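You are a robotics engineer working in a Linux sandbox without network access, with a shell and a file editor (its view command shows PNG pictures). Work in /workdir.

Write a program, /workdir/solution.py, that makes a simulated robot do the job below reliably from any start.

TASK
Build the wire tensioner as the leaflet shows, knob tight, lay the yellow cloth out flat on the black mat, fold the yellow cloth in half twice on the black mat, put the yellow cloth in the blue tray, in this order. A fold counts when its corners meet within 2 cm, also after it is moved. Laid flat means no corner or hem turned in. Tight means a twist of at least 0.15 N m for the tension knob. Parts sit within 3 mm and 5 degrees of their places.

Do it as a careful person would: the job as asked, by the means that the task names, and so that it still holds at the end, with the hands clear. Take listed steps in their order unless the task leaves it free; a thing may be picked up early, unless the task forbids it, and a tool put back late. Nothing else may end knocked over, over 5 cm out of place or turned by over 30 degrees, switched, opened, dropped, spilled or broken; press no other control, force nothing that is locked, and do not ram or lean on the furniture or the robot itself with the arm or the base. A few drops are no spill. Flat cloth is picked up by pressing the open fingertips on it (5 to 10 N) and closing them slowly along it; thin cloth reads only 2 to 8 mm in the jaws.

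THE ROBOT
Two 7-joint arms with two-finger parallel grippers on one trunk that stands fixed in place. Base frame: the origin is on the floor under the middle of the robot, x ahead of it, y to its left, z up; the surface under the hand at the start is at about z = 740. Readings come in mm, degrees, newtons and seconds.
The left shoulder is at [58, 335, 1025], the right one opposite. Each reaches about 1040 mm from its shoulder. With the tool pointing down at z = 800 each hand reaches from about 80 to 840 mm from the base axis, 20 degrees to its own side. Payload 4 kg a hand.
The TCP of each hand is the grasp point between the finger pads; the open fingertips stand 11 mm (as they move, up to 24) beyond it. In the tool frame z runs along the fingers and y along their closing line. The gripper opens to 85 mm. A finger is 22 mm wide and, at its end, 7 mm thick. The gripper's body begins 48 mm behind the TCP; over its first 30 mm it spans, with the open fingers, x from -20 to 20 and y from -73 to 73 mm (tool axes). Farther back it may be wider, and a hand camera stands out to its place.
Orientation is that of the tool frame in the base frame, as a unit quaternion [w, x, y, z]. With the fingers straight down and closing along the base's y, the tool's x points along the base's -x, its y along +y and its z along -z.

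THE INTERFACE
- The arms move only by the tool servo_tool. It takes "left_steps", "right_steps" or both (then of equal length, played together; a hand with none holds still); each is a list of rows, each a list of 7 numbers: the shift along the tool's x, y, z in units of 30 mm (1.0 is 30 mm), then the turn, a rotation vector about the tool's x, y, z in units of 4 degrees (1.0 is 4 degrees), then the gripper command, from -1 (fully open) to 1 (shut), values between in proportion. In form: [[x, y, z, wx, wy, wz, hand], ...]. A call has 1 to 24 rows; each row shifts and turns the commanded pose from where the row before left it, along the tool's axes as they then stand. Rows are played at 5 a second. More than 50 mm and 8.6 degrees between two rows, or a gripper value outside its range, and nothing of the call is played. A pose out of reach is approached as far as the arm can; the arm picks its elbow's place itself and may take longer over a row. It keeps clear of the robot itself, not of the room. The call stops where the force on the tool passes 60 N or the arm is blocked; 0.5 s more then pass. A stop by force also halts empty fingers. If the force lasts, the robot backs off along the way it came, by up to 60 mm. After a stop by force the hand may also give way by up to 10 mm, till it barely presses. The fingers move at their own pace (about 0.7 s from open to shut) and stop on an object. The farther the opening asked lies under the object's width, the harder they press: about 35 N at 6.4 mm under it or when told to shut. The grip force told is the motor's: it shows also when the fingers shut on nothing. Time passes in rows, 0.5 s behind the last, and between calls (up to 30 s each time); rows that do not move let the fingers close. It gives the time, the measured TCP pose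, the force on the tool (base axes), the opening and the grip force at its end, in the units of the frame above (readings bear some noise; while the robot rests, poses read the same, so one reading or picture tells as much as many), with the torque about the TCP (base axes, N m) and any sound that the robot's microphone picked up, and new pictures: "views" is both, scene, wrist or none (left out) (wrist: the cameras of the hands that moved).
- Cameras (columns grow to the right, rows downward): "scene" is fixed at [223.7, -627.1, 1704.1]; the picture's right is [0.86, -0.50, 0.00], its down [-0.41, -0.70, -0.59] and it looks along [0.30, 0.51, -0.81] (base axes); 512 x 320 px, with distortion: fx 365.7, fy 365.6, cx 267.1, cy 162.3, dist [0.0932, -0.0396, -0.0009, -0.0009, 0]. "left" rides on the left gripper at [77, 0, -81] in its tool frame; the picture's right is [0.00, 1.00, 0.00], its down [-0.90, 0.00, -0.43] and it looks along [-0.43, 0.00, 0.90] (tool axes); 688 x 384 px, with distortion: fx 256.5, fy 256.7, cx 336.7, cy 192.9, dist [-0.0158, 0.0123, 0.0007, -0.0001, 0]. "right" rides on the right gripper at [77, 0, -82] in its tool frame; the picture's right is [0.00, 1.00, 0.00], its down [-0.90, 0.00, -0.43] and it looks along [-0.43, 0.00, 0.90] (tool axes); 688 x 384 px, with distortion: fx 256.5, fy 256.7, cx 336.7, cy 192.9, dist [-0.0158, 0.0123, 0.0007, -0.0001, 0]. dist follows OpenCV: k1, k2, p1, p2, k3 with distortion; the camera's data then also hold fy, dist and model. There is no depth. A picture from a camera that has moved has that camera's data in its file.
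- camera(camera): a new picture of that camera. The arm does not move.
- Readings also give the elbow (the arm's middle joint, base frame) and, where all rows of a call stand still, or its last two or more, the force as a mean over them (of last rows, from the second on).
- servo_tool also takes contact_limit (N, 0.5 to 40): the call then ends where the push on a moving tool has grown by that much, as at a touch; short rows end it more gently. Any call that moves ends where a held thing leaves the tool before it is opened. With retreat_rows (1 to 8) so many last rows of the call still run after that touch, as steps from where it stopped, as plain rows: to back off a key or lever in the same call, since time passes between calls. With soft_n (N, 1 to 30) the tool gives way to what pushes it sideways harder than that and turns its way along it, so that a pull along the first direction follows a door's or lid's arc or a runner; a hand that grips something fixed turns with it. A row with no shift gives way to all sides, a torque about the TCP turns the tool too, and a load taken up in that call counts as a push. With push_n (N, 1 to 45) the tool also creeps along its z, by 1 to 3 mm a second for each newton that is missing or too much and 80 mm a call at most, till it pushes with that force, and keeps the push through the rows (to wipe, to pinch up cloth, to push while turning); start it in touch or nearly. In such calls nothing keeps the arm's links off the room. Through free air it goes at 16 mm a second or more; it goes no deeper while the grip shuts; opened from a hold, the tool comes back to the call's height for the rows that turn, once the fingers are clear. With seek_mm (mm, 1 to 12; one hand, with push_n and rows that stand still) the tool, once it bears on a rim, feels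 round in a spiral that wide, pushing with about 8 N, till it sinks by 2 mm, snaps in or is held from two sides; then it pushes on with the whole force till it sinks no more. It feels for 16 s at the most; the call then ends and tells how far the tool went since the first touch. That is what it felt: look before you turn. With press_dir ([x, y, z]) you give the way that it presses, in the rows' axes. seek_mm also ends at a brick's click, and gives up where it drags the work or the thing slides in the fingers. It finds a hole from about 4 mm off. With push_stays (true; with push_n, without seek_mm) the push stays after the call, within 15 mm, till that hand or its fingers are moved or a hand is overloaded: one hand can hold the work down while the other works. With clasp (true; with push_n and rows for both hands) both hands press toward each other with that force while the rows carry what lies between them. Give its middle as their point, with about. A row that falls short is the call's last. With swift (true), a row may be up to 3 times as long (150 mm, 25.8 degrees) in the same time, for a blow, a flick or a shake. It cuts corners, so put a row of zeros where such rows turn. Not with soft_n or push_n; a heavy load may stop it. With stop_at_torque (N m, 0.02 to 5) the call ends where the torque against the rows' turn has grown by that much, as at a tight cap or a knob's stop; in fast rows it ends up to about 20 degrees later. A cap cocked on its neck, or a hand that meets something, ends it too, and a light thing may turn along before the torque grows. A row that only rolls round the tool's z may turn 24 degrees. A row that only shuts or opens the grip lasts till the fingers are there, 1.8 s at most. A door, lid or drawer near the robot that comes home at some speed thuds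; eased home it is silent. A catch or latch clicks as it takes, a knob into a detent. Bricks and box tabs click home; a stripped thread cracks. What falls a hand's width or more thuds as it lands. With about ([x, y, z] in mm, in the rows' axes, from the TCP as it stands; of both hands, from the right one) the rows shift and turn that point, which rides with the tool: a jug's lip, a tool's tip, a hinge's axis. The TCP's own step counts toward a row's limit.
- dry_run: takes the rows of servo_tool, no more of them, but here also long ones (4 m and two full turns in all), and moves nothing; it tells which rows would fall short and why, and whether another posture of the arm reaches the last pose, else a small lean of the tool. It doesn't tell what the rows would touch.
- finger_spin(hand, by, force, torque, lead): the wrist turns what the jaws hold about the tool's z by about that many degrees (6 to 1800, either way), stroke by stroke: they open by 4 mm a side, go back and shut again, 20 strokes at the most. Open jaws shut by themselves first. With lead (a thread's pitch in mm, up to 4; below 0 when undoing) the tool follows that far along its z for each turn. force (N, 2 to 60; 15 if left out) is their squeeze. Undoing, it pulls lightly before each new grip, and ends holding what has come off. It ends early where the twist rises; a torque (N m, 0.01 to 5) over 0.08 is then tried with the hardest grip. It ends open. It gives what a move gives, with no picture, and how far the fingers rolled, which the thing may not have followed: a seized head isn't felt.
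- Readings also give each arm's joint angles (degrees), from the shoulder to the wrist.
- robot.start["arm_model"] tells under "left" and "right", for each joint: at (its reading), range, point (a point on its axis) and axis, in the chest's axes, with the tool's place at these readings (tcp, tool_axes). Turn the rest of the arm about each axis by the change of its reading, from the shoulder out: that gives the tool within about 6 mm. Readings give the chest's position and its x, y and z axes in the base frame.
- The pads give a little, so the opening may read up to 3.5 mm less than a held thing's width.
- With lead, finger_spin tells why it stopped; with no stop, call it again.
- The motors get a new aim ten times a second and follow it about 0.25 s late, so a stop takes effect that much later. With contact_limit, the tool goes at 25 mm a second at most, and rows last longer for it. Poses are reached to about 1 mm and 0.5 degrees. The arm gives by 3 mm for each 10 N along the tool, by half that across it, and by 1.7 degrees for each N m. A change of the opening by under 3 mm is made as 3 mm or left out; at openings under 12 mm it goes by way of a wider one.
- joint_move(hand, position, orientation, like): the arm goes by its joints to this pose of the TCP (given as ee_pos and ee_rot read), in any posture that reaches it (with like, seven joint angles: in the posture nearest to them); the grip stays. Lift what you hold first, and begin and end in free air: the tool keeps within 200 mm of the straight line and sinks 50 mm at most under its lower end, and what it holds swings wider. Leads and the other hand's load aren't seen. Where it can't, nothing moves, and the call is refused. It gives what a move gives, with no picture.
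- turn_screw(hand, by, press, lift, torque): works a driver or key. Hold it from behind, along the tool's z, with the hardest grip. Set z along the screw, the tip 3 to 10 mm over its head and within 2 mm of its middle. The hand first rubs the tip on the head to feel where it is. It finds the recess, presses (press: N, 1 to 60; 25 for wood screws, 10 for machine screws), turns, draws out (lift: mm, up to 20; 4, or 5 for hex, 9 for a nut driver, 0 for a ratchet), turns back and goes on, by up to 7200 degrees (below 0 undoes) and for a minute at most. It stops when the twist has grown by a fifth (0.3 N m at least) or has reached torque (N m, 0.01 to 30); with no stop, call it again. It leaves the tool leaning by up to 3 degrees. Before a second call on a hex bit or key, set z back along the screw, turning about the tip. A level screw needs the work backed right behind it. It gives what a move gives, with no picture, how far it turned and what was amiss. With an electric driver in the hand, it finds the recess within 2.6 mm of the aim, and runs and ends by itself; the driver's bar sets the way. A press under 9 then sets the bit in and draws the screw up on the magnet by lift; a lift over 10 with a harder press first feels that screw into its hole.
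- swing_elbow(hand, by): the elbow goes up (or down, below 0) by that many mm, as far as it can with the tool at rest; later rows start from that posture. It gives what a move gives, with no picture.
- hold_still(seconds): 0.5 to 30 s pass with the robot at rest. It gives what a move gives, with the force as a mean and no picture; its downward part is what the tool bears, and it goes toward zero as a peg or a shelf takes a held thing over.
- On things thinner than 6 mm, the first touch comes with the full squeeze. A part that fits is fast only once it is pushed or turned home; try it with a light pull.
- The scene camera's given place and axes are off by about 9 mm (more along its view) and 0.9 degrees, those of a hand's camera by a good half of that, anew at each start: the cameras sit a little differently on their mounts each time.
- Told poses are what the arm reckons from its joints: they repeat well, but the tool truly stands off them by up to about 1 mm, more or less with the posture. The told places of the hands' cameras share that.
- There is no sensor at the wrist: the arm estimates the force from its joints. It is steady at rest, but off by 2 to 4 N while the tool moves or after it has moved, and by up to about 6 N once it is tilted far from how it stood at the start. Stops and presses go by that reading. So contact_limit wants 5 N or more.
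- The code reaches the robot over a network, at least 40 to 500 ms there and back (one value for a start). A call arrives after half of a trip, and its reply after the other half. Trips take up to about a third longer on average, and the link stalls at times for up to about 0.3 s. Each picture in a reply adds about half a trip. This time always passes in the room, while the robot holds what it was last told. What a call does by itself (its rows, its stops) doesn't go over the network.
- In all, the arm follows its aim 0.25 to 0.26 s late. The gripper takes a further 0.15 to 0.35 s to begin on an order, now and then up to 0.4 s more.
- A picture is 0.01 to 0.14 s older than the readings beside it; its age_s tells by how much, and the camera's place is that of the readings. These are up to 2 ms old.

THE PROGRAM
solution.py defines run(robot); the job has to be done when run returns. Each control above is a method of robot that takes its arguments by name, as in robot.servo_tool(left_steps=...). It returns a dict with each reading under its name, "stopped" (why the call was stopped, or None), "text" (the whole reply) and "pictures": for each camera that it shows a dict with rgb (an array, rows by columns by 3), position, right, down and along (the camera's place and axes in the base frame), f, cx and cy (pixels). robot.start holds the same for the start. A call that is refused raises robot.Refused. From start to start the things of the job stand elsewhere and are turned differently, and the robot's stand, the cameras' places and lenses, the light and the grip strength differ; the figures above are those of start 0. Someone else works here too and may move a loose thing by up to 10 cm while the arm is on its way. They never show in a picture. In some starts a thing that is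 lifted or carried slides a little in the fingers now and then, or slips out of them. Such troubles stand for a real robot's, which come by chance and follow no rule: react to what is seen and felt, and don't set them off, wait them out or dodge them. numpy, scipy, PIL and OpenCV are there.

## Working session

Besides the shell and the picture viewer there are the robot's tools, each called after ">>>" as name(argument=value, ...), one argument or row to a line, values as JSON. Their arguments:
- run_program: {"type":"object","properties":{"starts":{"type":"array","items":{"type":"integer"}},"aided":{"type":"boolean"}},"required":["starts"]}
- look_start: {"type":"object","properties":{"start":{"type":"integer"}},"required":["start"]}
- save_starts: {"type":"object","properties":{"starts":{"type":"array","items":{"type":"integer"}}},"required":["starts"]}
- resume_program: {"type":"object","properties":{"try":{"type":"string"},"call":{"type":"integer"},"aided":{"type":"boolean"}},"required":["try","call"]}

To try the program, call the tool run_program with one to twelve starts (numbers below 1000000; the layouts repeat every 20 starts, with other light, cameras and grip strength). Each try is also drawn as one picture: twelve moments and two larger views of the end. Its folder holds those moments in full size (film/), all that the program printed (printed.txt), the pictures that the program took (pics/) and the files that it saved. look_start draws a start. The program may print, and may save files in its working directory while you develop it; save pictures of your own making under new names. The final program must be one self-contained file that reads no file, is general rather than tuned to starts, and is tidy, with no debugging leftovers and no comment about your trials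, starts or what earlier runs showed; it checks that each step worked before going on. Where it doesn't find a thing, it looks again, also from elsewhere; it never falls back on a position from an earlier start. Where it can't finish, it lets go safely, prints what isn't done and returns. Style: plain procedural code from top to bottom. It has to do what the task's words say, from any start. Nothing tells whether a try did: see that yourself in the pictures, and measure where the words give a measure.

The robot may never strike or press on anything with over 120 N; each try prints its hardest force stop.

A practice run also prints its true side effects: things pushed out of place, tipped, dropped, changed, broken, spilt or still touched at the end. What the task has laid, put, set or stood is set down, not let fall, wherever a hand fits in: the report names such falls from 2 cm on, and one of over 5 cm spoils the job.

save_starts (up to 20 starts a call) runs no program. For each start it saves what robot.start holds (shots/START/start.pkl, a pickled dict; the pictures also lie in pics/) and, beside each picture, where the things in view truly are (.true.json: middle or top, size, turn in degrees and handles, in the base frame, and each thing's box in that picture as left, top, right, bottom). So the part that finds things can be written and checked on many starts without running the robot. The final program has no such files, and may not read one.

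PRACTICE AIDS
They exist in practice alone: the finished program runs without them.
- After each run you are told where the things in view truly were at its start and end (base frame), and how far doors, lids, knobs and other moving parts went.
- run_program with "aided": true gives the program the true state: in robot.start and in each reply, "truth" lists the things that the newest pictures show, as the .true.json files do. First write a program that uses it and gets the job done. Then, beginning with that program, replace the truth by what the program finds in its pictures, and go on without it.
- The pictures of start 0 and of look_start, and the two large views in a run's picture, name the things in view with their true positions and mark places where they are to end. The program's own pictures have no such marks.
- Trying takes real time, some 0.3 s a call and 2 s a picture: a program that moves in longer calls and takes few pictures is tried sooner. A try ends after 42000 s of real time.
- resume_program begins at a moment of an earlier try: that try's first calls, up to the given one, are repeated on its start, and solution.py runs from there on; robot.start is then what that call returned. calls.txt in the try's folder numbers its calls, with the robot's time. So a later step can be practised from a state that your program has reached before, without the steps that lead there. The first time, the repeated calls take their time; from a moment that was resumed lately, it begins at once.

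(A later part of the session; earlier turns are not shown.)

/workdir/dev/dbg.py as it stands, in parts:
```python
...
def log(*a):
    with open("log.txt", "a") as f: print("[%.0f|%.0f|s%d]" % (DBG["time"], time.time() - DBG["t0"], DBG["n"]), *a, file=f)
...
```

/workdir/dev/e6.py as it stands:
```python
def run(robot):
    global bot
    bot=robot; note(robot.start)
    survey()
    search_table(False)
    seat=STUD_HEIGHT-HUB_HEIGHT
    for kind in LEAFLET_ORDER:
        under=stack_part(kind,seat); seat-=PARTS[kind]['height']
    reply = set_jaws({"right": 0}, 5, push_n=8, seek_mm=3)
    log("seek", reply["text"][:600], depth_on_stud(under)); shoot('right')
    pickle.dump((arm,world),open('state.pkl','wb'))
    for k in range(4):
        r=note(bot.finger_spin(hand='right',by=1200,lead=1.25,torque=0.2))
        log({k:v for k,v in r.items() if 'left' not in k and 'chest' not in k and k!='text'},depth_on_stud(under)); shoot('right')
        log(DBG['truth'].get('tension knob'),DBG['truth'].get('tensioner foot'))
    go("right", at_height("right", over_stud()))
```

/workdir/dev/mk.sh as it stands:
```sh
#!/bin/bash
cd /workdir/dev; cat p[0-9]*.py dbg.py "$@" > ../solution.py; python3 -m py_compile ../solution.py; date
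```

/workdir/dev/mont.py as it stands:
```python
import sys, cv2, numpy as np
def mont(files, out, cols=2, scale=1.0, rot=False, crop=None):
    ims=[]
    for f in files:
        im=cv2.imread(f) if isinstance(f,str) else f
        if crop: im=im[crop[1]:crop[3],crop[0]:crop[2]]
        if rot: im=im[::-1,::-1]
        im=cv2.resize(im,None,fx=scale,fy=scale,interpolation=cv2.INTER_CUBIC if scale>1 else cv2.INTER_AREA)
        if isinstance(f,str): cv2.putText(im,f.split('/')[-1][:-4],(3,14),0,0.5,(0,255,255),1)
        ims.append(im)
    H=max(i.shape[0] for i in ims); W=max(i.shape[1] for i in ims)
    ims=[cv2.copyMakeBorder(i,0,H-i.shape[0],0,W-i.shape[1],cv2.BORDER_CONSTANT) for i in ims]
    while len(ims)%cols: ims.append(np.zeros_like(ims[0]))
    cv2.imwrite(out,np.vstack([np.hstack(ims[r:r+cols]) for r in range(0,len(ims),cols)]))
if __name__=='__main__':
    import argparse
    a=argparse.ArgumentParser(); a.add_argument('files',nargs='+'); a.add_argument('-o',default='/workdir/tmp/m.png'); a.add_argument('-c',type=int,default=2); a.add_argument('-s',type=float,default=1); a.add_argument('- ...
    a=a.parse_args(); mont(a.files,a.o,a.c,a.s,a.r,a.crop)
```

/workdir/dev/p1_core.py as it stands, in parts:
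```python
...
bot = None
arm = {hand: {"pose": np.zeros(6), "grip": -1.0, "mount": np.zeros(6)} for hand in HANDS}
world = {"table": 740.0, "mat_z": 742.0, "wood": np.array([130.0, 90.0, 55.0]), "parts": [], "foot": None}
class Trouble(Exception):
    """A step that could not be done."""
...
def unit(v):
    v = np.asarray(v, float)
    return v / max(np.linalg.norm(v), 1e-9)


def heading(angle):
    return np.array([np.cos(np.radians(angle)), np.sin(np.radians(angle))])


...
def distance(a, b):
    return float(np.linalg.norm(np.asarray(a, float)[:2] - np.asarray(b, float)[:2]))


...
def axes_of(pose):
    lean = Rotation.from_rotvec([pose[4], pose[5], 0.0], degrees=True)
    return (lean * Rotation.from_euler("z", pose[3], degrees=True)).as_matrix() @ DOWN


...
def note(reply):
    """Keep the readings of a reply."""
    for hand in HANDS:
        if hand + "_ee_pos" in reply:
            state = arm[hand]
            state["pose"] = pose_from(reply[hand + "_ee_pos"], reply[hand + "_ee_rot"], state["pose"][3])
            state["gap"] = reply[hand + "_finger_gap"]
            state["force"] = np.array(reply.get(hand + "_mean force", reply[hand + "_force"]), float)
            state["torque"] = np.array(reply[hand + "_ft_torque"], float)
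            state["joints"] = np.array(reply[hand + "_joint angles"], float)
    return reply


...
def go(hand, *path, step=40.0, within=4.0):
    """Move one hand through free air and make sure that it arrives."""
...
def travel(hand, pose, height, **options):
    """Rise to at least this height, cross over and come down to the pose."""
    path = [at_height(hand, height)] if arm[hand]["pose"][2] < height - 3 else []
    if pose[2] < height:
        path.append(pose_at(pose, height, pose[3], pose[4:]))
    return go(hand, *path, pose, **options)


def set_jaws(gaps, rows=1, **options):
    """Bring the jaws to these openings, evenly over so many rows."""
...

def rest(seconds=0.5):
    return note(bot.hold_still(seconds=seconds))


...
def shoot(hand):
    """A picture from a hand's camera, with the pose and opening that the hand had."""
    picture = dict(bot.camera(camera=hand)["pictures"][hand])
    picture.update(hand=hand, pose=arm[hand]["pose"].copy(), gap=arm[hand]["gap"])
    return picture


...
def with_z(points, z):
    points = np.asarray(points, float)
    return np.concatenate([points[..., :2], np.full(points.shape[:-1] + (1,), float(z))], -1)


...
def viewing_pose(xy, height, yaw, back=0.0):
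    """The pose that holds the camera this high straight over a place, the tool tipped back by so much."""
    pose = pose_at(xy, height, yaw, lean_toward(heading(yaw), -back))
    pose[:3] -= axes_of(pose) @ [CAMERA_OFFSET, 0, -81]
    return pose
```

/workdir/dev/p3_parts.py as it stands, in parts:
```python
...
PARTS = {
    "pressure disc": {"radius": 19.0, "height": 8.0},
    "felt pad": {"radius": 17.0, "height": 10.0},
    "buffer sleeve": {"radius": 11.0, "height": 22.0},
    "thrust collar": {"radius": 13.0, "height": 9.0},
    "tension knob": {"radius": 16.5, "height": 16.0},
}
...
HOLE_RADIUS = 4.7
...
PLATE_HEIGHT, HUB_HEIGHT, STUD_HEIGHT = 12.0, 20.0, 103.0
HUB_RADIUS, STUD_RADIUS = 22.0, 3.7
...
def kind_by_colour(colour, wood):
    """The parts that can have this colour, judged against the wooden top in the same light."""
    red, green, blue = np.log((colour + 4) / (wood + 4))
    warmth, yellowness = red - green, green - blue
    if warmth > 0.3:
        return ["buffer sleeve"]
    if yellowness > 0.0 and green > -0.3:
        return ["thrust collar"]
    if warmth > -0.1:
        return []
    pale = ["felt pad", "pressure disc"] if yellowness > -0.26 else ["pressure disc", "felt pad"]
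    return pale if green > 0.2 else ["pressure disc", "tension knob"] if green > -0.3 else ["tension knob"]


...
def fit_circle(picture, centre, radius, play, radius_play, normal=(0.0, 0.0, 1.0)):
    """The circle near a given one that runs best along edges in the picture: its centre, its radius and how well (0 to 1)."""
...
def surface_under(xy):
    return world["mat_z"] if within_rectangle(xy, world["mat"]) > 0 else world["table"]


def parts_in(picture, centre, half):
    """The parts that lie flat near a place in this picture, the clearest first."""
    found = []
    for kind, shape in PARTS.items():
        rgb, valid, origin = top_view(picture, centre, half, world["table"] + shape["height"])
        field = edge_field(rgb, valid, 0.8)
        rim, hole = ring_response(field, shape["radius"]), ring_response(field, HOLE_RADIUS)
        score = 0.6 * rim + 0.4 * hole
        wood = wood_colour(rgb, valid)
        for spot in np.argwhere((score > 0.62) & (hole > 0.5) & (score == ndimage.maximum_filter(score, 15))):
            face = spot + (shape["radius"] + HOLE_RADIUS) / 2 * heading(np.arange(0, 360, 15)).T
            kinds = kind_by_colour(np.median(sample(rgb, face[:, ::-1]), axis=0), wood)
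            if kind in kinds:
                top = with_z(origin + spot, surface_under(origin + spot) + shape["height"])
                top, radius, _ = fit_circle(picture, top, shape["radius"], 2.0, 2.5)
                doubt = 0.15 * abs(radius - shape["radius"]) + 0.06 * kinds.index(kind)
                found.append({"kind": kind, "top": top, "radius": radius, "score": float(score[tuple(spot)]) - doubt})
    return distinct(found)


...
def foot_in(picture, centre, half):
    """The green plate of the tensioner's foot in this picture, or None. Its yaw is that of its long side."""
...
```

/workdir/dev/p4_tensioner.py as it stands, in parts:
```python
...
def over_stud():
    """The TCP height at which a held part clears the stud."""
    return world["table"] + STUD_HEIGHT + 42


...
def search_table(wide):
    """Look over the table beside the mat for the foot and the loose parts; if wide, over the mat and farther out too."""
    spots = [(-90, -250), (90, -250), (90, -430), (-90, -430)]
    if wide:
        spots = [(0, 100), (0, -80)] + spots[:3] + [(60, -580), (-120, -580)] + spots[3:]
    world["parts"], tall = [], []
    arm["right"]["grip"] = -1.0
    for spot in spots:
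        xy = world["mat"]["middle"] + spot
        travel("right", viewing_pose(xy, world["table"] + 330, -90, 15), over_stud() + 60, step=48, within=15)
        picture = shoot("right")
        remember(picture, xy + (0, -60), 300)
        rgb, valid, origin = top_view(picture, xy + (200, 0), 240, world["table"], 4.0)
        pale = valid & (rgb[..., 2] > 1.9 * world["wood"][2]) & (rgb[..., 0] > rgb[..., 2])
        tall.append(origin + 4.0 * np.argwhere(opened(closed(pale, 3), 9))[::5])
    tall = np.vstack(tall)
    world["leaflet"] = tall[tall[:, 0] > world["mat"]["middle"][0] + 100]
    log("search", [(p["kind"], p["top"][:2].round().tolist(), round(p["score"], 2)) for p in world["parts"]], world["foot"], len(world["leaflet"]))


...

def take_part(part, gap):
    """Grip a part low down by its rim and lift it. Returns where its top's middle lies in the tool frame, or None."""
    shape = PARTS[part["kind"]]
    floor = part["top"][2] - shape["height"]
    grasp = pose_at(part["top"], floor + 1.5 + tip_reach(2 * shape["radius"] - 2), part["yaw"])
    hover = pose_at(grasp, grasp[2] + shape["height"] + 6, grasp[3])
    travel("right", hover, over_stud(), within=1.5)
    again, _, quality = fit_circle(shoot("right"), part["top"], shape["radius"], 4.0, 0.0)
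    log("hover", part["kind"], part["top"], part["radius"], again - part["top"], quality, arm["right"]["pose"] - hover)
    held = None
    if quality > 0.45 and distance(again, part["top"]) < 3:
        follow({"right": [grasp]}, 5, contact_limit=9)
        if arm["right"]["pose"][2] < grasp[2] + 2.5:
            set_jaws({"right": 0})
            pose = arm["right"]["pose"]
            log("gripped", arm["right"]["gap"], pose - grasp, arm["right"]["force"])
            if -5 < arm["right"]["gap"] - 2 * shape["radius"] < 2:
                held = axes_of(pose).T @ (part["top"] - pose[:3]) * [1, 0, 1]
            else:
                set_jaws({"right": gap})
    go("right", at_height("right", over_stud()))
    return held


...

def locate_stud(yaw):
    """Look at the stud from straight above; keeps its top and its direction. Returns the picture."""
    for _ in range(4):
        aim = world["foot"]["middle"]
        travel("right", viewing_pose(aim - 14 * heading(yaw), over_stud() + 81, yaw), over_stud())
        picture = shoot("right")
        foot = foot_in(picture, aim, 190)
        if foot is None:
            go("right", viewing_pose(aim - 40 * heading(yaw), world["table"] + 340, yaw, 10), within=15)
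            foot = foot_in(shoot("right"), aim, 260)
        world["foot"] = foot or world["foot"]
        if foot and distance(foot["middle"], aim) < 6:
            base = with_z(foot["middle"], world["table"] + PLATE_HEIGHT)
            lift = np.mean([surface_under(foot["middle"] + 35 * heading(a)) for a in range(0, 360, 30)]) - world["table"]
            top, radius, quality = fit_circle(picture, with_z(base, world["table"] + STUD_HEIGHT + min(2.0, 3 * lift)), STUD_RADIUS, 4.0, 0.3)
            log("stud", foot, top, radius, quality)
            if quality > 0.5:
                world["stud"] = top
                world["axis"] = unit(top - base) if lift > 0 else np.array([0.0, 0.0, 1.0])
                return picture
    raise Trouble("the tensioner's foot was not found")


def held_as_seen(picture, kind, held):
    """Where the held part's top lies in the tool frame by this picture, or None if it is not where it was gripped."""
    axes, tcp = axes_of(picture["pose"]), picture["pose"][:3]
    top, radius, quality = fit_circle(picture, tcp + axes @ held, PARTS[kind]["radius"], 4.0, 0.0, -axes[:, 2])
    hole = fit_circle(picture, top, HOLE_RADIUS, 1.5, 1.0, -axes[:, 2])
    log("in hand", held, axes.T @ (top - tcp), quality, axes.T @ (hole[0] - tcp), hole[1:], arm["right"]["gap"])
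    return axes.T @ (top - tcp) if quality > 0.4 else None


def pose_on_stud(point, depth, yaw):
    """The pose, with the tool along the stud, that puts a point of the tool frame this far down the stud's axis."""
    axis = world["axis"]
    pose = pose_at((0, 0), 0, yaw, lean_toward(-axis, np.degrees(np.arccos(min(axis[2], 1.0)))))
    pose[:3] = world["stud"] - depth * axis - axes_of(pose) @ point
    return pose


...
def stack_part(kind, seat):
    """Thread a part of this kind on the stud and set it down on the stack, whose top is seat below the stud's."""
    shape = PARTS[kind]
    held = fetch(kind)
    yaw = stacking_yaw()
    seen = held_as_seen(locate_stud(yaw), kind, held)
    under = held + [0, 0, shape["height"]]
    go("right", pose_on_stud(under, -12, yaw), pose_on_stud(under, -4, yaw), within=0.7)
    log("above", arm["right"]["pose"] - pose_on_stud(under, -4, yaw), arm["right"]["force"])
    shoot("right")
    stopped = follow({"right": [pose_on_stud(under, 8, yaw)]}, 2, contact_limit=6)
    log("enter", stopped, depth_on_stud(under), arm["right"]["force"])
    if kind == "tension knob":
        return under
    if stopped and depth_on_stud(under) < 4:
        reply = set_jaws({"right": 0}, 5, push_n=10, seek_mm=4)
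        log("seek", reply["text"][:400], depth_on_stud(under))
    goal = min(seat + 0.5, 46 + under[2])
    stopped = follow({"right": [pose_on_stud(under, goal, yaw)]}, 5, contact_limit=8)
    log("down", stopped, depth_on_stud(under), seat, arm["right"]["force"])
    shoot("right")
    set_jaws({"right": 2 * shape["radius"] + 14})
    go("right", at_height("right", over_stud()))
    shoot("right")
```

>>> run_program(
  starts=[11,2],
  aided=true,
)

```text
start 11: the program crashed; ended at 93 s after 56 calls; force stops 0; side effects: tn disc1 is still touched; picture: runs/007_start11/film.png
truly, at the start (base frame, mm): tensioner foot middle [377.0, -185.0, 793.0], turned 1.0 degrees; pressure disc middle [500.0, -486.0, 744.0], turned 14.0 degrees; felt pad middle [464.0, -330.0, 745.0], turned 40.0 degrees; felt pad middle [308.0, -296.0, 745.0], turned -94.0 degrees; pressure disc middle [470.0, -114.0, 746.0], turned 4.0 degrees; buffer sleeve middle [507.0, -191.0, 751.0], turned 63.0 degrees; thrust collar middle [348.0, -447.0, 744.0], turned 102.0 degrees; tension knob middle [540.0, -365.0, 748.0], turned 173.0 degrees; yellow cloth middle [688.0, 352.0, 760.0], its own corners [[736.0, 417.0, 781.0], [624.0, 439.0, 745.0], [613.0, 286.0, 776.0], [730.0, 268.0, 745.0]], 25% lying open; black mat top [445.0, 50.0, 742.0], turned -90.0 degrees; tray top [378.0, 431.0, 744.0], turned -87.0 degrees; white tub middle [687.0, 353.0, 760.0], turned -95.0 degrees; tensioner leaflet middle [786.0, -353.0, 873.0], turned -97.0 degrees; blue tray middle [378.0, 431.0, 752.0], turned -87.0 degrees
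truly, at the end (base frame, mm): tensioner foot middle [377.0, -185.0, 793.0], turned 1.0 degrees; pressure disc middle [500.0, -486.0, 744.0], turned 14.0 degrees; felt pad middle [464.0, -330.0, 745.0], turned 40.0 degrees; felt pad middle [308.0, -296.0, 745.0], turned -94.0 degrees; pressure disc middle [440.0, -180.0, 863.0], turned 5.0 degrees; buffer sleeve middle [507.0, -191.0, 751.0], turned 63.0 degrees; thrust collar middle [348.0, -447.0, 744.0], turned 102.0 degrees; tension knob middle [540.0, -365.0, 748.0], turned 173.0 degrees; yellow cloth middle [688.0, 352.0, 760.0], its own corners [[736.0, 417.0, 781.0], [624.0, 439.0, 745.0], [613.0, 286.0, 776.0], [730.0, 268.0, 745.0]], 25% lying open; black mat top [445.0, 50.0, 742.0], turned -90.0 degrees; tray top [378.0, 431.0, 744.0], turned -87.0 degrees; blue tray middle [378.0, 431.0, 752.0], turned -87.0 degrees; tensioner leaflet middle [786.0, -353.0, 873.0], turned -97.0 degrees; white tub middle [687.0, 353.0, 760.0], turned -95.0 degrees
Traceback (most recent call last):
  File "solution.py", line 826, in run
    under=stack_part(kind,seat); seat-=PARTS[kind]['height']
  File "solution.py", line 765, in stack_part
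    seen = held_as_seen(locate_stud(yaw), kind, held)
                        ~~~~~~~~~~~^^^^^
  File "solution.py", line 735, in locate_stud
    raise Trouble("the tensioner's foot was not found")
<run_path>.Trouble: the tensioner's foot was not found

start 2: the program crashed; ended at 223 s after 143 calls; force stops 0; side effects: none; picture: runs/007_start2/film.png
truly, at the start (base frame, mm): tensioner foot middle [730.0, -352.0, 791.0], turned -84.0 degrees; pressure disc middle [565.0, -306.0, 744.0], turned -170.0 degrees; felt pad middle [549.0, -450.0, 745.0], turned -151.0 degrees; felt pad middle [720.0, -216.0, 745.0], turned -149.0 degrees; pressure disc middle [447.0, -293.0, 744.0], turned -89.0 degrees; buffer sleeve middle [615.0, -361.0, 751.0], turned -172.0 degrees; thrust collar middle [632.0, -200.0, 744.0], turned -26.0 degrees; tension knob middle [371.0, -294.0, 748.0], turned -21.0 degrees; yellow cloth middle [722.0, 377.0, 760.0], its own corners [[750.0, 453.0, 781.0], [636.0, 443.0, 745.0], [669.0, 293.0, 776.0], [785.0, 308.0, 745.0]], 25% lying open; black mat top [545.0, 50.0, 742.0], turned -90.0 degrees; tray top [473.0, 447.0, 744.0], turned -84.0 degrees; blue tray middle [473.0, 447.0, 752.0], turned -84.0 degrees; white tub middle [720.0, 377.0, 760.0], turned -79.0 degrees
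truly, at the end (base frame, mm): tensioner foot middle [730.0, -352.0, 791.0], turned -84.0 degrees; pressure disc middle [730.0, -352.0, 766.0], turned -174.0 degrees; felt pad middle [549.0, -450.0, 745.0], turned -151.0 degrees; felt pad middle [720.0, -216.0, 745.0], turned -155.0 degrees; pressure disc middle [447.0, -293.0, 744.0], turned -89.0 degrees; buffer sleeve middle [615.0, -361.0, 751.0], turned -172.0 degrees; thrust collar middle [632.0, -200.0, 744.0], turned -26.0 degrees; tension knob middle [371.0, -294.0, 748.0], turned -21.0 degrees; yellow cloth middle [722.0, 377.0, 760.0], its own corners [[750.0, 453.0, 781.0], [636.0, 443.0, 745.0], [669.0, 293.0, 776.0], [785.0, 308.0, 745.0]], 25% lying open; black mat top [545.0, 50.0, 742.0], turned -90.0 degrees; tray top [473.0, 447.0, 744.0], turned -84.0 degrees; tensioner leaflet middle [932.0, -369.0, 873.0], turned -90.0 degrees; blue tray middle [473.0, 447.0, 752.0], turned -84.0 degrees
Traceback (most recent call last):
  File "solution.py", line 826, in run
    under=stack_part(kind,seat); seat-=PARTS[kind]['height']
  File "solution.py", line 763, in stack_part
    held = fetch(kind)
  File "solution.py", line 712, in fetch
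    raise Trouble("the %s could not be found and picked up" % kind)
<run_path>.Trouble: the felt pad could not be found and picked up
```

```bash
cd /workdir/runs; sed 's/np.float64//g; s/array//g; s/\(\.[0-9][0-9]\)[0-9]*/\1/g; s/the force on the tool changed.*got/TOUCH/' 007_start11/log.txt | cut -c1-700
```

```text
[34|26|s8] mount left [2.03, 3.86, -6.31, -0.58, -0.08, 0.51] 0.27
[60|43|s14] mount right [0.72, -0.51, 0.19, -0.07, 0.78, -0.11] 0.19
[60|43|s14] mat {'middle': ([446.,  43.]), 'sides': ([418., 452.]), 'yaw': 0.0} 741.8
[74|54|s18] search [('pressure disc', [469.0, -115.0], (0.97)), ('felt pad', [463.0, -330.0], (0.96)), ('felt pad', [308.0, -296.0], (0.94)), ('pressure disc', [499.0, -486.0], (0.9)), ('thrust collar', [347.0, -446.0], (0.86)), ('buffer sleeve', [507.0, -191.0], (0.85)), ('tension knob', [538.0, -363.0], (0.82))] {'middle': ([ 377.2, -182. ]), 'sides': ([104.1,  80.7]), 'yaw': 1.50} 1769
[82|59|s20] hover pressure disc [ 470.1 -114.6  749.8] 18.8 [-0.8  0.3  0. ] 0.95 [ 0.2  0.1 -1.2  0.  -0.1 -0. ]
[86|62|s20] gripped 38.1 [ 0.4  0.4  1.  -0.1  0.3 -0.2] [0.7 0.1 0.2]
[88|65|s21] stud {'middle': ([ 377.4, -182.4]), 'sides': ([102.5,  80.3]), 'yaw': 1.50} [ 379.9 -180.9  844.8] 3.80 0.44
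[90|67|s22] stud {'middle': ([ 377.6, -182.2]), 'sides': ([102.5,  80.2]), 'yaw': 1.59} [ 380.1 -180.7  844.8] 3.80 0.43
[91|68|s23] stud {'middle': ([ 377.6, -182.4]), 'sides': ([102.2,  80.5]), 'yaw': 1.63} [ 379.  -179.2  844.8] 4.10 0.44
[92|70|s24] stud {'middle': ([ 377.7, -182.1]), 'sides': ([102.4,  80.3]), 'yaw': 1.63} [ 380.3 -180.9  844.8] 3.7 0.42
```

```bash
cd /workdir/dev; cat > lg.sh <<'EOF'
#!/bin/bash
sed 's/np.float64//g; s/np.True_/T/g; s/array//g; s/\(\.[0-9][0-9]\)[0-9]*/\1/g; s/the force on the tool changed.*got/TOUCH/; s/  */ /g' /workdir/runs/$1/log.txt | cut -c1-${2:-400}
EOF
chmod +x lg.sh; ./lg.sh 007_start2 | head -22; cd ../runs; python3 ../dev/mont.py 007_start11/s02[01]*.png 007_start2/s02[1-6]*.png -c 4 -s 1.6 --crop 210 0 470 300
```

```text
[37|25|s8] mount left [2.53, -4.55, -1.39, -0.36, 0.05, 0.02] 0.20
[60|41|s14] mount right [-4.15, -4.19, -1.75, -0.24, 0.44, 0.0] 0.22
[60|41|s14] mat {'middle': ([544., 50.]), 'sides': ([418., 438.]), 'yaw': 0.0} 742.0
[76|53|s18] search [('felt pad', [719.0, -216.0], (0.94)), ('pressure disc', [565.0, -307.0], (0.93)), ('pressure disc', [447.0, -294.0], (0.93)), ('felt pad', [548.0, -450.0], (0.92)), ('thrust collar', [631.0, -200.0], (0.9)), ('buffer sleeve', [614.0, -362.0], (0.87)), ('tension knob', [370.0, -294.0], (0.71))] {'middle': ([ 721. , -353.3]), 'sides': ([97.7, 75.2]), 'yaw': 95.44} 1256
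[82|57|s20] hover pressure disc [ 565.3 -306.6 748. ] 18.7 [-0.1 0.1 0. ] 0.91 [-0.3 0.1 0.7 0.1 0.1 0.1]
[86|60|s20] gripped 38.0 [ 1.2 0.3 -0.7 0.1 0.2 0. ] [ 0. -1.4 -0.9]
[92|67|s22] stud {'middle': ([ 729.8, -351.8]), 'sides': ([98. , 78.3]), 'yaw': 95.85} [ 729.8 -352.1 843. ] 3.10 0.70
[92|67|s22] in hand [-0.1 -0. 15.9] [-0.8 0.1 15.9] 0.75 [-0.1 0.2 15.9] ((4.5), 0.72) 38.0
[95|69|s22] above [-0.2 0.2 0.4 -0. -0.2 -0. ] [ 1. 0. -1.5]
[98|72|s23] enter None 8.49 [ 1.2 0.3 -1.1]
[102|76|s23] down None 69.29 83.0 [ 1.5 -1.9 -1.5]
[110|83|s27] hover felt pad [ 719.8 -216.2 750. ] 17.0 [-0.1 0.1 0. ] 0.90 [ 0.2 -0.6 -0.3 0.1 -0.1 -0.2]
[114|86|s27] gripped 26.0 [0.6 0.3 0.8 0.1 0.2 0. ] [ 2.2 -0.6 0.8]
[123|93|s29] hover felt pad [ 720.3 -216.1 750. ] 17.0 [-0.1 -0.1 0. ] 0.88 [ 0.5 0. -0.8 -0.2 -0.1 -0.2]
[128|96|s29] gripped 25.5 [-0.3 0. 1.5 0.3 0.2 -0.1] [ 1.7 -1.6 0. ]
[134|102|s31] hover felt pad [ 719.4 -216.3 750. ] 17.0 [0.4 0. 0. ] 0.89 [-0.1 -0.7 -0.6 -0. -0.3 -0.2]
[138|104|s31] gripped 25.5 [ 0.3 -0.8 0.4 -0.1 0.2 0.3] [ 1. -0.7 -0.1]
[144|111|s33] hover felt pad [ 719.5 -216.3 750. ] 17.0 [ 0. -0.1 0. ] 0.87 [ 0. -0.2 -0.1 -0. -0.3 -0.2]
[148|114|s33] gripped 25.3 [ 0.1 0.5 1.3 -0. 0.1 0.3] [0.9 0.1 1.1]
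[156|121|s35] hover felt pad [ 719.5 -216. 750. ] 16.9 [-0.1 0.1 0. ] 0.87 [ 0. 0.5 -0.4 -0.2 0. -0.2]
[160|124|s35] gripped 25.3 [ 0.6 -0.5 0.7 0.3 0. -0.3] [ 0.5 -0.9 0.2]
[170|132|s37] hover felt pad [ 719.9 -216.5 750. ] 17.0 [0.1 0. 0. ] 0.89 [ 1.2 0.4 -0.5 -0.2 0.1 -0.1]
```

View /workdir/tmp/m.png

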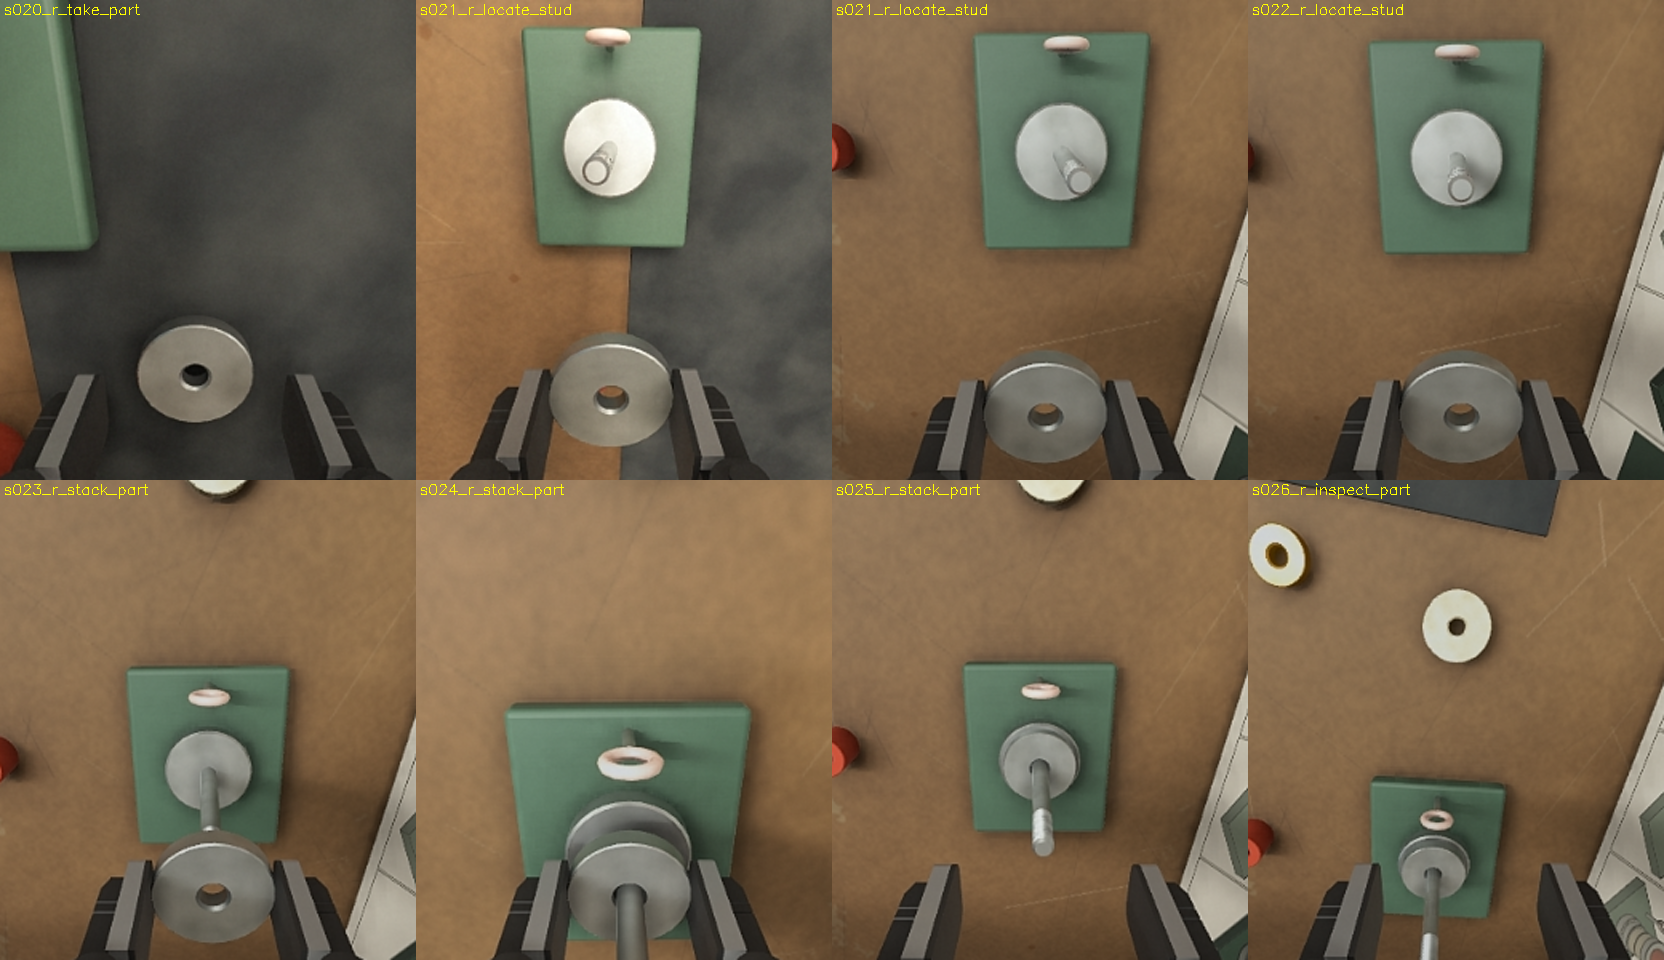

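```bash
cd /workdir/dev && python3 - <<'EOF'
s=open('p3_parts.py').read()
s=s.replace('''"pressure disc": {"radius": 19.0, "height": 8.0}''','''"pressure disc": {"radius": 19.0, "height": 8.0, "squeeze": 38.0}''')
s=s.replace('''"felt pad": {"radius": 17.0, "height": 10.0}''','''"felt pad": {"radius": 17.0, "height": 10.0, "squeeze": 6.0}''')
s=s.replace('''{"radius": 11.0, "height": 22.0}''','''{"radius": 11.0, "height": 22.0, "squeeze": 5.0}''')
s=s.replace('''{"radius": 13.0, "height": 9.0}''','''{"radius": 13.0, "height": 9.0, "squeeze": 26.0}''')
s=s.replace('''{"radius": 16.5, "height": 16.0}''','''{"radius": 16.5, "height": 16.0, "squeeze": 33.0}''')
s=s.replace('''    if warmth > -0.1:
        return []
    pale = ["felt pad", "pressure disc"] if yellowness > -0.26 else ["pressure disc", "felt pad"]
    return pale if green > 0.2 else ["pressure disc", "tension knob"] if green > -0.3 else ["tension knob"]
''','''    if green > 0.2:
        return ["felt pad", "thrust collar", "pressure disc"] if yellowness > -0.26 else ["pressure disc", "felt pad"]
    if warmth > -0.1:
        return []
    return ["tension knob", "pressure disc"] if green > -0.3 else ["tension knob"]
''').replace("0.06 * kinds.index(kind)","0.04 * kinds.index(kind)")
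open('p3_parts.py','w').write(s)
s=open('p4_tensioner.py').read()
s=s.replace('''            set_jaws({"right": 0})
            pose''','''            set_jaws({"right": 2 * shape["radius"] - shape["squeeze"]})
            pose''').replace('''if -5 < arm["right"]["gap"] - 2 * shape["radius"] < 2:''','''if holding(part["kind"]):''')
s=s.replace('''def take_part(''','''def holding(kind):
    """Whether the right hand presses on something as wide as this part."""
    return -7 < arm["right"]["gap"] - 2 * PARTS[kind]["radius"] < 2.5 and arm["right"]["squeeze"] > 3


def take_part(''')
s=s.replace('''log("gripped", arm["right"]["gap"],''','''log("gripped", arm["right"]["gap"], arm["right"]["squeeze"],''')
i=s.index('def locate_stud'); j=s.index('def pose_on_stud')
s=s[:i]+'''def locate_stud(yaw):
    """Look at the stud from straight above, and keep its top and its direction. Returns the picture."""
    for _ in range(5):
        aim = world["foot"]["middle"]
        travel("right", viewing_pose(aim - 9 * heading(yaw), over_stud() + 81, yaw), over_stud())
        picture = shoot("right")
        foot = foot_in(picture, aim, 190)
        if foot is None:
            go("right", viewing_pose(aim - 40 * heading(yaw), world["table"] + 340, yaw, 10), within=15)
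            world["foot"] = foot_in(shoot("right"), aim, 260) or world["foot"]
            continue
        world["foot"] = foot
        if distance(foot["middle"], aim) > 6:
            continue
        under = [surface_under(foot["middle"] + 38 * heading(angle)) for angle in range(0, 360, 20)]
        level = np.ptp(under) == 0
        floor = np.mean([np.mean(under), np.max(under)])
        height, radius = world["stack_top"]
        base, _, sure = fit_circle(picture, with_z(foot["middle"], floor + height), radius, 4.0, 0.0)
        top, _, quality = fit_circle(picture, with_z(base, floor + STUD_HEIGHT), STUD_RADIUS, 1.5 if level else 4.0, 0.5)
        log("stud", foot["middle"], base, sure, top, quality, level)
        if sure > 0.5:
            world["stud"] = top if quality > 0.5 else with_z(base, top[2])
            world["axis"] = np.array([0.0, 0.0, 1.0]) if level else unit(world["stud"] - base) if height < 45 else world["axis"]
            return picture
    raise Trouble("the tensioner's foot was not found")


def held_as_seen(picture, kind, held):
    """Where the held part's top lies in the tool frame by this picture, or None if its hole is not seen."""
    axes, tcp = axes_of(picture["pose"]), picture["pose"][:3]
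    top, _, sure = fit_circle(picture, tcp + axes @ held, PARTS[kind]["radius"], 5.0, 0.0, -axes[:, 2])
    hole, radius, quality = fit_circle(picture, top, HOLE_RADIUS, 1.5, 1.0, -axes[:, 2])
    log("in hand", held, axes.T @ (top - tcp), sure, axes.T @ (hole - tcp), radius, quality, arm["right"]["gap"])
    return axes.T @ (hole - tcp) if quality > 0.4 else None


'''+s[j:]
s=s.replace('''set_jaws({"right": 0}, 5, push_n=10, seek_mm=4)''','''hold("right", 5, push_n=10, seek_mm=4)''').replace("min(seat + 0.5,","min(seat + 2.5,")
s=s.rstrip()[:-len('shoot("right")')]+'''picture = shoot("right")
    top = world["stud"] - (seat - shape["height"]) * world["axis"]
    found, _, quality = fit_circle(picture, top, shape["radius"], 4.0, 0.0)
    log("placed", kind, (found - top)[:2] @ np.array([heading(yaw), heading(yaw + 90)]).T, quality)
    world["stack_top"] = (STUD_HEIGHT - seat + shape["height"], shape["radius"])
'''
open('p4_tensioner.py','w').write(s)
s=open('p1_core.py').read()
s=s.replace('''            state["force"] =''','''            state["squeeze"] = reply[hand + "_gripper_force"]
            state["force"] =''')
s=s.replace('''def rest(''','''def hold(hand, rows, **options):
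    """Rows that stand still, for the options that press or feel."""
    return note(bot.servo_tool(**{hand + "_steps": [[0.0] * 6 + [arm[hand]["grip"]]] * rows}, **options))


def rest(''')
open('p1_core.py','w').write(s)
s=open('e6.py').read()
s=s.replace("    seat=STUD","    world['stack_top']=(HUB_HEIGHT,HUB_RADIUS); world['axis']=np.array([0,0,1.])\n    seat=STUD").replace('set_jaws({"right": 0}, 5,','hold("right", 5,')
open('e6.py','w').write(s)
EOF
./mk.sh e6.py
```

```text
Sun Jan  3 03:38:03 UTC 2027
```

>>> run_program(
  starts=[11,2],
  aided=true,
)

```text
start 11: the program crashed; ended at 120 s after 77 calls; force stops 0; side effects: tn felt1 is still touched; picture: runs/008_start11/film.png
truly, at the start (base frame, mm): tensioner foot middle [377.0, -185.0, 793.0], turned 1.0 degrees; pressure disc middle [500.0, -486.0, 744.0], turned 14.0 degrees; felt pad middle [464.0, -330.0, 745.0], turned 40.0 degrees; felt pad middle [308.0, -296.0, 745.0], turned -94.0 degrees; pressure disc middle [470.0, -114.0, 746.0], turned 4.0 degrees; buffer sleeve middle [507.0, -191.0, 751.0], turned 63.0 degrees; thrust collar middle [348.0, -447.0, 744.0], turned 102.0 degrees; tension knob middle [540.0, -365.0, 748.0], turned 173.0 degrees; yellow cloth middle [688.0, 352.0, 760.0], its own corners [[736.0, 417.0, 781.0], [624.0, 439.0, 745.0], [613.0, 286.0, 776.0], [730.0, 268.0, 745.0]], 25% lying open; black mat top [445.0, 50.0, 742.0], turned -90.0 degrees; tray top [378.0, 431.0, 744.0], turned -87.0 degrees; white tub middle [687.0, 353.0, 760.0], turned -95.0 degrees; tensioner leaflet middle [786.0, -353.0, 873.0], turned -97.0 degrees; blue tray middle [378.0, 431.0, 752.0], turned -87.0 degrees
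truly, at the end (base frame, mm): tensioner foot middle [377.0, -185.0, 793.0], turned 1.0 degrees; pressure disc middle [500.0, -486.0, 744.0], turned 14.0 degrees; felt pad middle [464.0, -330.0, 745.0], turned 40.0 degrees; felt pad middle [446.0, -182.0, 864.0], turned -83.0 degrees; pressure disc middle [377.0, -184.0, 768.0], turned 7.0 degrees; buffer sleeve middle [507.0, -191.0, 751.0], turned 63.0 degrees; thrust collar middle [348.0, -447.0, 744.0], turned 102.0 degrees; tension knob middle [540.0, -365.0, 748.0], turned 173.0 degrees; yellow cloth middle [688.0, 352.0, 760.0], its own corners [[736.0, 417.0, 781.0], [624.0, 439.0, 745.0], [613.0, 286.0, 776.0], [730.0, 268.0, 745.0]], 25% lying open; black mat top [445.0, 50.0, 742.0], turned -90.0 degrees; tray top [378.0, 431.0, 744.0], turned -87.0 degrees; blue tray middle [378.0, 431.0, 752.0], turned -87.0 degrees; tensioner leaflet middle [786.0, -353.0, 873.0], turned -97.0 degrees; white tub middle [687.0, 353.0, 760.0], turned -95.0 degrees
Traceback (most recent call last):
  File "solution.py", line 848, in run
    under=stack_part(kind,seat); seat-=PARTS[kind]['height']
  File "solution.py", line 782, in stack_part
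    seen = held_as_seen(locate_stud(yaw), kind, held)
                        ~~~~~~~~~~~^^^^^
  File "solution.py", line 752, in locate_stud
    raise Trouble("the tensioner's foot was not found")
<run_path>.Trouble: the tensioner's foot was not found

start 2: the program crashed; ended at 262 s after 177 calls; force stops 0; side effects: none; picture: runs/008_start2/film.png
truly, at the start (base frame, mm): tensioner foot middle [730.0, -352.0, 791.0], turned -84.0 degrees; pressure disc middle [565.0, -306.0, 744.0], turned -170.0 degrees; felt pad middle [549.0, -450.0, 745.0], turned -151.0 degrees; felt pad middle [720.0, -216.0, 745.0], turned -149.0 degrees; pressure disc middle [447.0, -293.0, 744.0], turned -89.0 degrees; buffer sleeve middle [615.0, -361.0, 751.0], turned -172.0 degrees; thrust collar middle [632.0, -200.0, 744.0], turned -26.0 degrees; tension knob middle [371.0, -294.0, 748.0], turned -21.0 degrees; yellow cloth middle [722.0, 377.0, 760.0], its own corners [[750.0, 453.0, 781.0], [636.0, 443.0, 745.0], [669.0, 293.0, 776.0], [785.0, 308.0, 745.0]], 25% lying open; black mat top [545.0, 50.0, 742.0], turned -90.0 degrees; tray top [473.0, 447.0, 744.0], turned -84.0 degrees; blue tray middle [473.0, 447.0, 752.0], turned -84.0 degrees; white tub middle [720.0, 377.0, 760.0], turned -79.0 degrees
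truly, at the end (base frame, mm): tensioner foot middle [730.0, -352.0, 791.0], turned -84.0 degrees; pressure disc middle [730.0, -353.0, 794.0], turned -174.0 degrees; felt pad middle [730.0, -353.0, 775.0], turned -167.0 degrees; felt pad middle [730.0, -352.0, 785.0], turned -159.0 degrees; pressure disc middle [730.0, -353.0, 766.0], turned -101.0 degrees; buffer sleeve middle [615.0, -361.0, 751.0], turned -172.0 degrees; thrust collar middle [632.0, -200.0, 744.0], turned -26.0 degrees; tension knob middle [371.0, -294.0, 748.0], turned -21.0 degrees; yellow cloth middle [722.0, 377.0, 760.0], its own corners [[750.0, 453.0, 781.0], [636.0, 443.0, 745.0], [669.0, 293.0, 776.0], [785.0, 308.0, 745.0]], 25% lying open; black mat top [545.0, 50.0, 742.0], turned -90.0 degrees; tray top [473.0, 447.0, 744.0], turned -84.0 degrees; tensioner leaflet middle [932.0, -369.0, 873.0], turned -90.0 degrees; blue tray middle [473.0, 447.0, 752.0], turned -84.0 degrees
Traceback (most recent call last):
  File "solution.py", line 848, in run
    under=stack_part(kind,seat); seat-=PARTS[kind]['height']
  File "solution.py", line 780, in stack_part
    held = fetch(kind)
  File "solution.py", line 724, in fetch
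    raise Trouble("the %s could not be found and picked up" % kind)
<run_path>.Trouble: the buffer sleeve could not be found and picked up
```

```bash
cd /workdir/dev; ./lg.sh 008_start11 900 | tail -n +5 | grep -v "above\|hover"
```

```text
[88|62|s20] gripped 38.1 39.5 [ 1. 0.3 0.2 -0.2 0.1 0.2] [-0.1 -0.2 0. ]
[91|65|s21] stud [ 377.6 -182.3] [ 378.1 -183.2 761.3] 0.59 [ 377.4 -186.5 844.3] 0.66 False
[91|65|s21] in hand [ 0.9 -0. 16.8] [ 0.9 0.8 16.8] 0.69 [ 1.6 0.8 16.8] 4.5 0.85 38.1
[97|70|s22] enter None 7.62 [ 0.4 -0.3 -1. ]
[100|74|s22] down None 71.58 83.0 [ 1.3 -2.7 0. ]
[103|77|s24] placed pressure disc [-0. -0.6] 0.64
[111|82|s26] gripped 30.1 6.3 [ 0.2 -0.3 0.8 -0.2 -0.4 -0.1] [ 0.4 -0.8 0.9]
[114|87|s27] stud [ 377.4 -182.2] [ 378.2 -183.4 769.3] 0.43 [ 377.3 -186.1 844.3] 0.62 False
[116|89|s28] stud [ 377.6 -182.3] [ 376.7 -185.1 769.3] 0.46 [ 377.5 -186.7 844.3] 0.85 False
[117|90|s29] stud [ 377.6 -182.2] [ 376.7 -185. 769.3] 0.46 [ 377.5 -186.6 844.3] 0.83 False
[118|92|s30] stud [ 377.5 -182.3] [ 376.8 -185. 769.3] 0.47 [ 377.3 -186.6 844.3] 0.84 False
[120|94|s31] stud [ 377.7 -182.2] [ 378.5 -183. 769.3] 0.42 [ 382.6 -182.5 844.3] 0.42 False
```

```bash
cd /workdir/dev; ./lg.sh 008_start2 900 | tail -n +5 | grep -v "above" | head -36; cd ../runs; python3 ../dev/mont.py 008_start11/s02[47]*.png $(ls 008_start2/s*locate*.png | tail -2) -c 4 -s 2.5 --crop 260 10 420 240
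```

```text
[83|58|s20] hover pressure disc [ 447. -293.6 748.1] 18.8 [ 0.3 -0.1 0. ] 0.94 [-0.1 0. -0.4 -0.3 -0. -0.4]
[87|61|s20] gripped 37.5 22.5 [ 0.5 -0.5 -0.4 0.3 -0. 0.2] [ 1.1 -0.3 -0.3]
[92|67|s22] stud [ 729.6 -352.1] [ 729.9 -352.2 760.1] 0.80 [ 729.8 -352.5 843.1] 0.93 True
[92|67|s22] in hand [ 0.6 -0. 16.2] [-2.1 0.1 16.2] 0.71 [-1.4 0.1 16.2] 4.6 0.72 37.5
[100|74|s23] enter None 7.89 [1.1 2.1 1. ]
[103|78|s23] down None 70.39 83.0 [ 2. 2.8 -0.4]
[106|82|s25] placed pressure disc [1.1 0.3] 0.66
[112|86|s27] hover felt pad [ 548.3 -449.7 750.1] 17.0 [ 0.4 -0.7 0. ] 0.84 [ 0.1 0.6 -0.8 -0.2 -0.2 0.1]
[115|88|s27] gripped 29.9 4.1 [ 0.4 -1. 0.1 -0.2 -0.3 -0. ] [ 1.8 -0.9 0.1]
[120|94|s28] stud [ 730.1 -352. ] [ 730.4 -353.3 768.1] 0.52 [ 730.3 -352.4 843.1] 0.92 True
[120|94|s28] in hand [ 1.1 -0. 15.1] [-0.6 -1. 15.1] 0.45 [ 0.5 0.5 15.1] 4.1 0.89 29.9
[128|103|s29] enter None 7.89 [ 1.7 -1.5 -0.8]
[131|107|s29] down stopped in row 9 (right hand): TOUCH 42.79 75.0 [ 0.2 0.7 -1.5]
[134|111|s31] placed felt pad [ 1.5 -0.5] 0.80
[139|115|s33] hover felt pad [ 719.6 -216.2 750.1] 17.0 [ 0.3 -0.4 0. ] 0.90 [-0.7 0. -0.5 0.1 -0.1 -0.2]
[143|117|s33] gripped 30.4 4.5 [ 0.2 0.8 0.2 -0.3 -0.1 -0.1] [-0.3 -0.7 -0.2]
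[147|122|s34] stud [ 729.8 -352.1] [ 729.9 -352.9 778.1] 0.58 [ 730. -352.5 843.1] 0.82 True
[147|122|s34] in hand [-0.7 -0. 15.2] [-1.5 -1.9 15.2] 0.41 [-0.8 0.2 15.2] 4.1 0.88 29.7
[154|130|s35] enter None 8.19 [ 1.4 -1.2 -0.9]
[157|136|s35] down None 63.60 65.0 [-0.3 -1.1 3.9]
[161|142|s37] placed felt pad [0.7 0.1] 0.73
[167|146|s39] hover pressure disc [ 565.4 -306.4 748.1] 18.8 [ 0.1 -0.3 0. ] 0.91 [-0.7 -0.7 0.9 0.1 -0.1 0.2]
[171|148|s39] gripped 38.0 22.9 [ 0.1 0. -0.4 -0. 0.3 0. ] [-0.1 -0.6 -0.6]
[176|153|s40] stud [ 729.8 -352.2] [ 730.3 -352.7 788.1] 0.58 [ 730. -352.7 843.1] 0.81 True
[176|153|s40] in hand [-0.1 -0. 16.2] [-0.3 -0.1 16.2] 0.71 [ 0.3 -0.2 16.2] 4.6 0.74 38.0
[183|159|s41] enter None 8.59 [ 1.4 -0.4 -0.5]
[186|165|s41] down None 53.29 55.0 [-1.4 0. 4.5]
[190|174|s43] placed pressure disc [0.8 0. ] 0.84
[196|179|s45] hover buffer sleeve [ 614.7 -361.5 762.1] 10.8 [-0.2 -0.1 0. ] 0.42 [-0.3 0. 1.4 0.1 0.1 0.2]
[203|184|s47] hover buffer sleeve [ 614.9 -361.2 762.1] 10.7 [-0.3 -0.5 0. ] 0.43 [-0.3 -0.4 1.1 0.1 -0.1 -0.2]
[211|189|s49] hover buffer sleeve [ 614.8 -361.3 762.1] 10.7 [ 0. -0.2 0. ] 0.35 [ 0. -1.1 -0.5 0.1 -0.2 -0. ]
[218|194|s51] hover buffer sleeve [ 614.7 -361.4 762.1] 10.8 [ 0. -0.1 0. ] 0.34 [ 0.2 0.8 0.5 -0.1 -0.1 0.1]
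[224|199|s53] hover buffer sleeve [ 614.8 -361.2 762.1] 10.7 [-0.2 -0.4 0. ] 0.36 [ 0.1 -0.7 -0.1 -0.2 -0. 0.2]
[232|205|s55] hover buffer sleeve [ 614.7 -361.4 762.1] 10.8 [-0.1 -0.2 0. ] 0.31 [-0.1 0.5 -0.4 -0. -0.2 0.1]
[239|210|s57] hover buffer sleeve [ 614.7 -361.6 762.1] 10.8 [-0.3 0.1 0. ] 0.43 [ 0.1 0. 1. -0. 0.3 0. ]
[245|214|s59] hover buffer sleeve [ 614.6 -361.3 762.1] 10.9 [ 0.4 -0.7 0. ] 0.40 [ 0.4 -0.2 -0.6 0.3 -0.5 -0. ]
```

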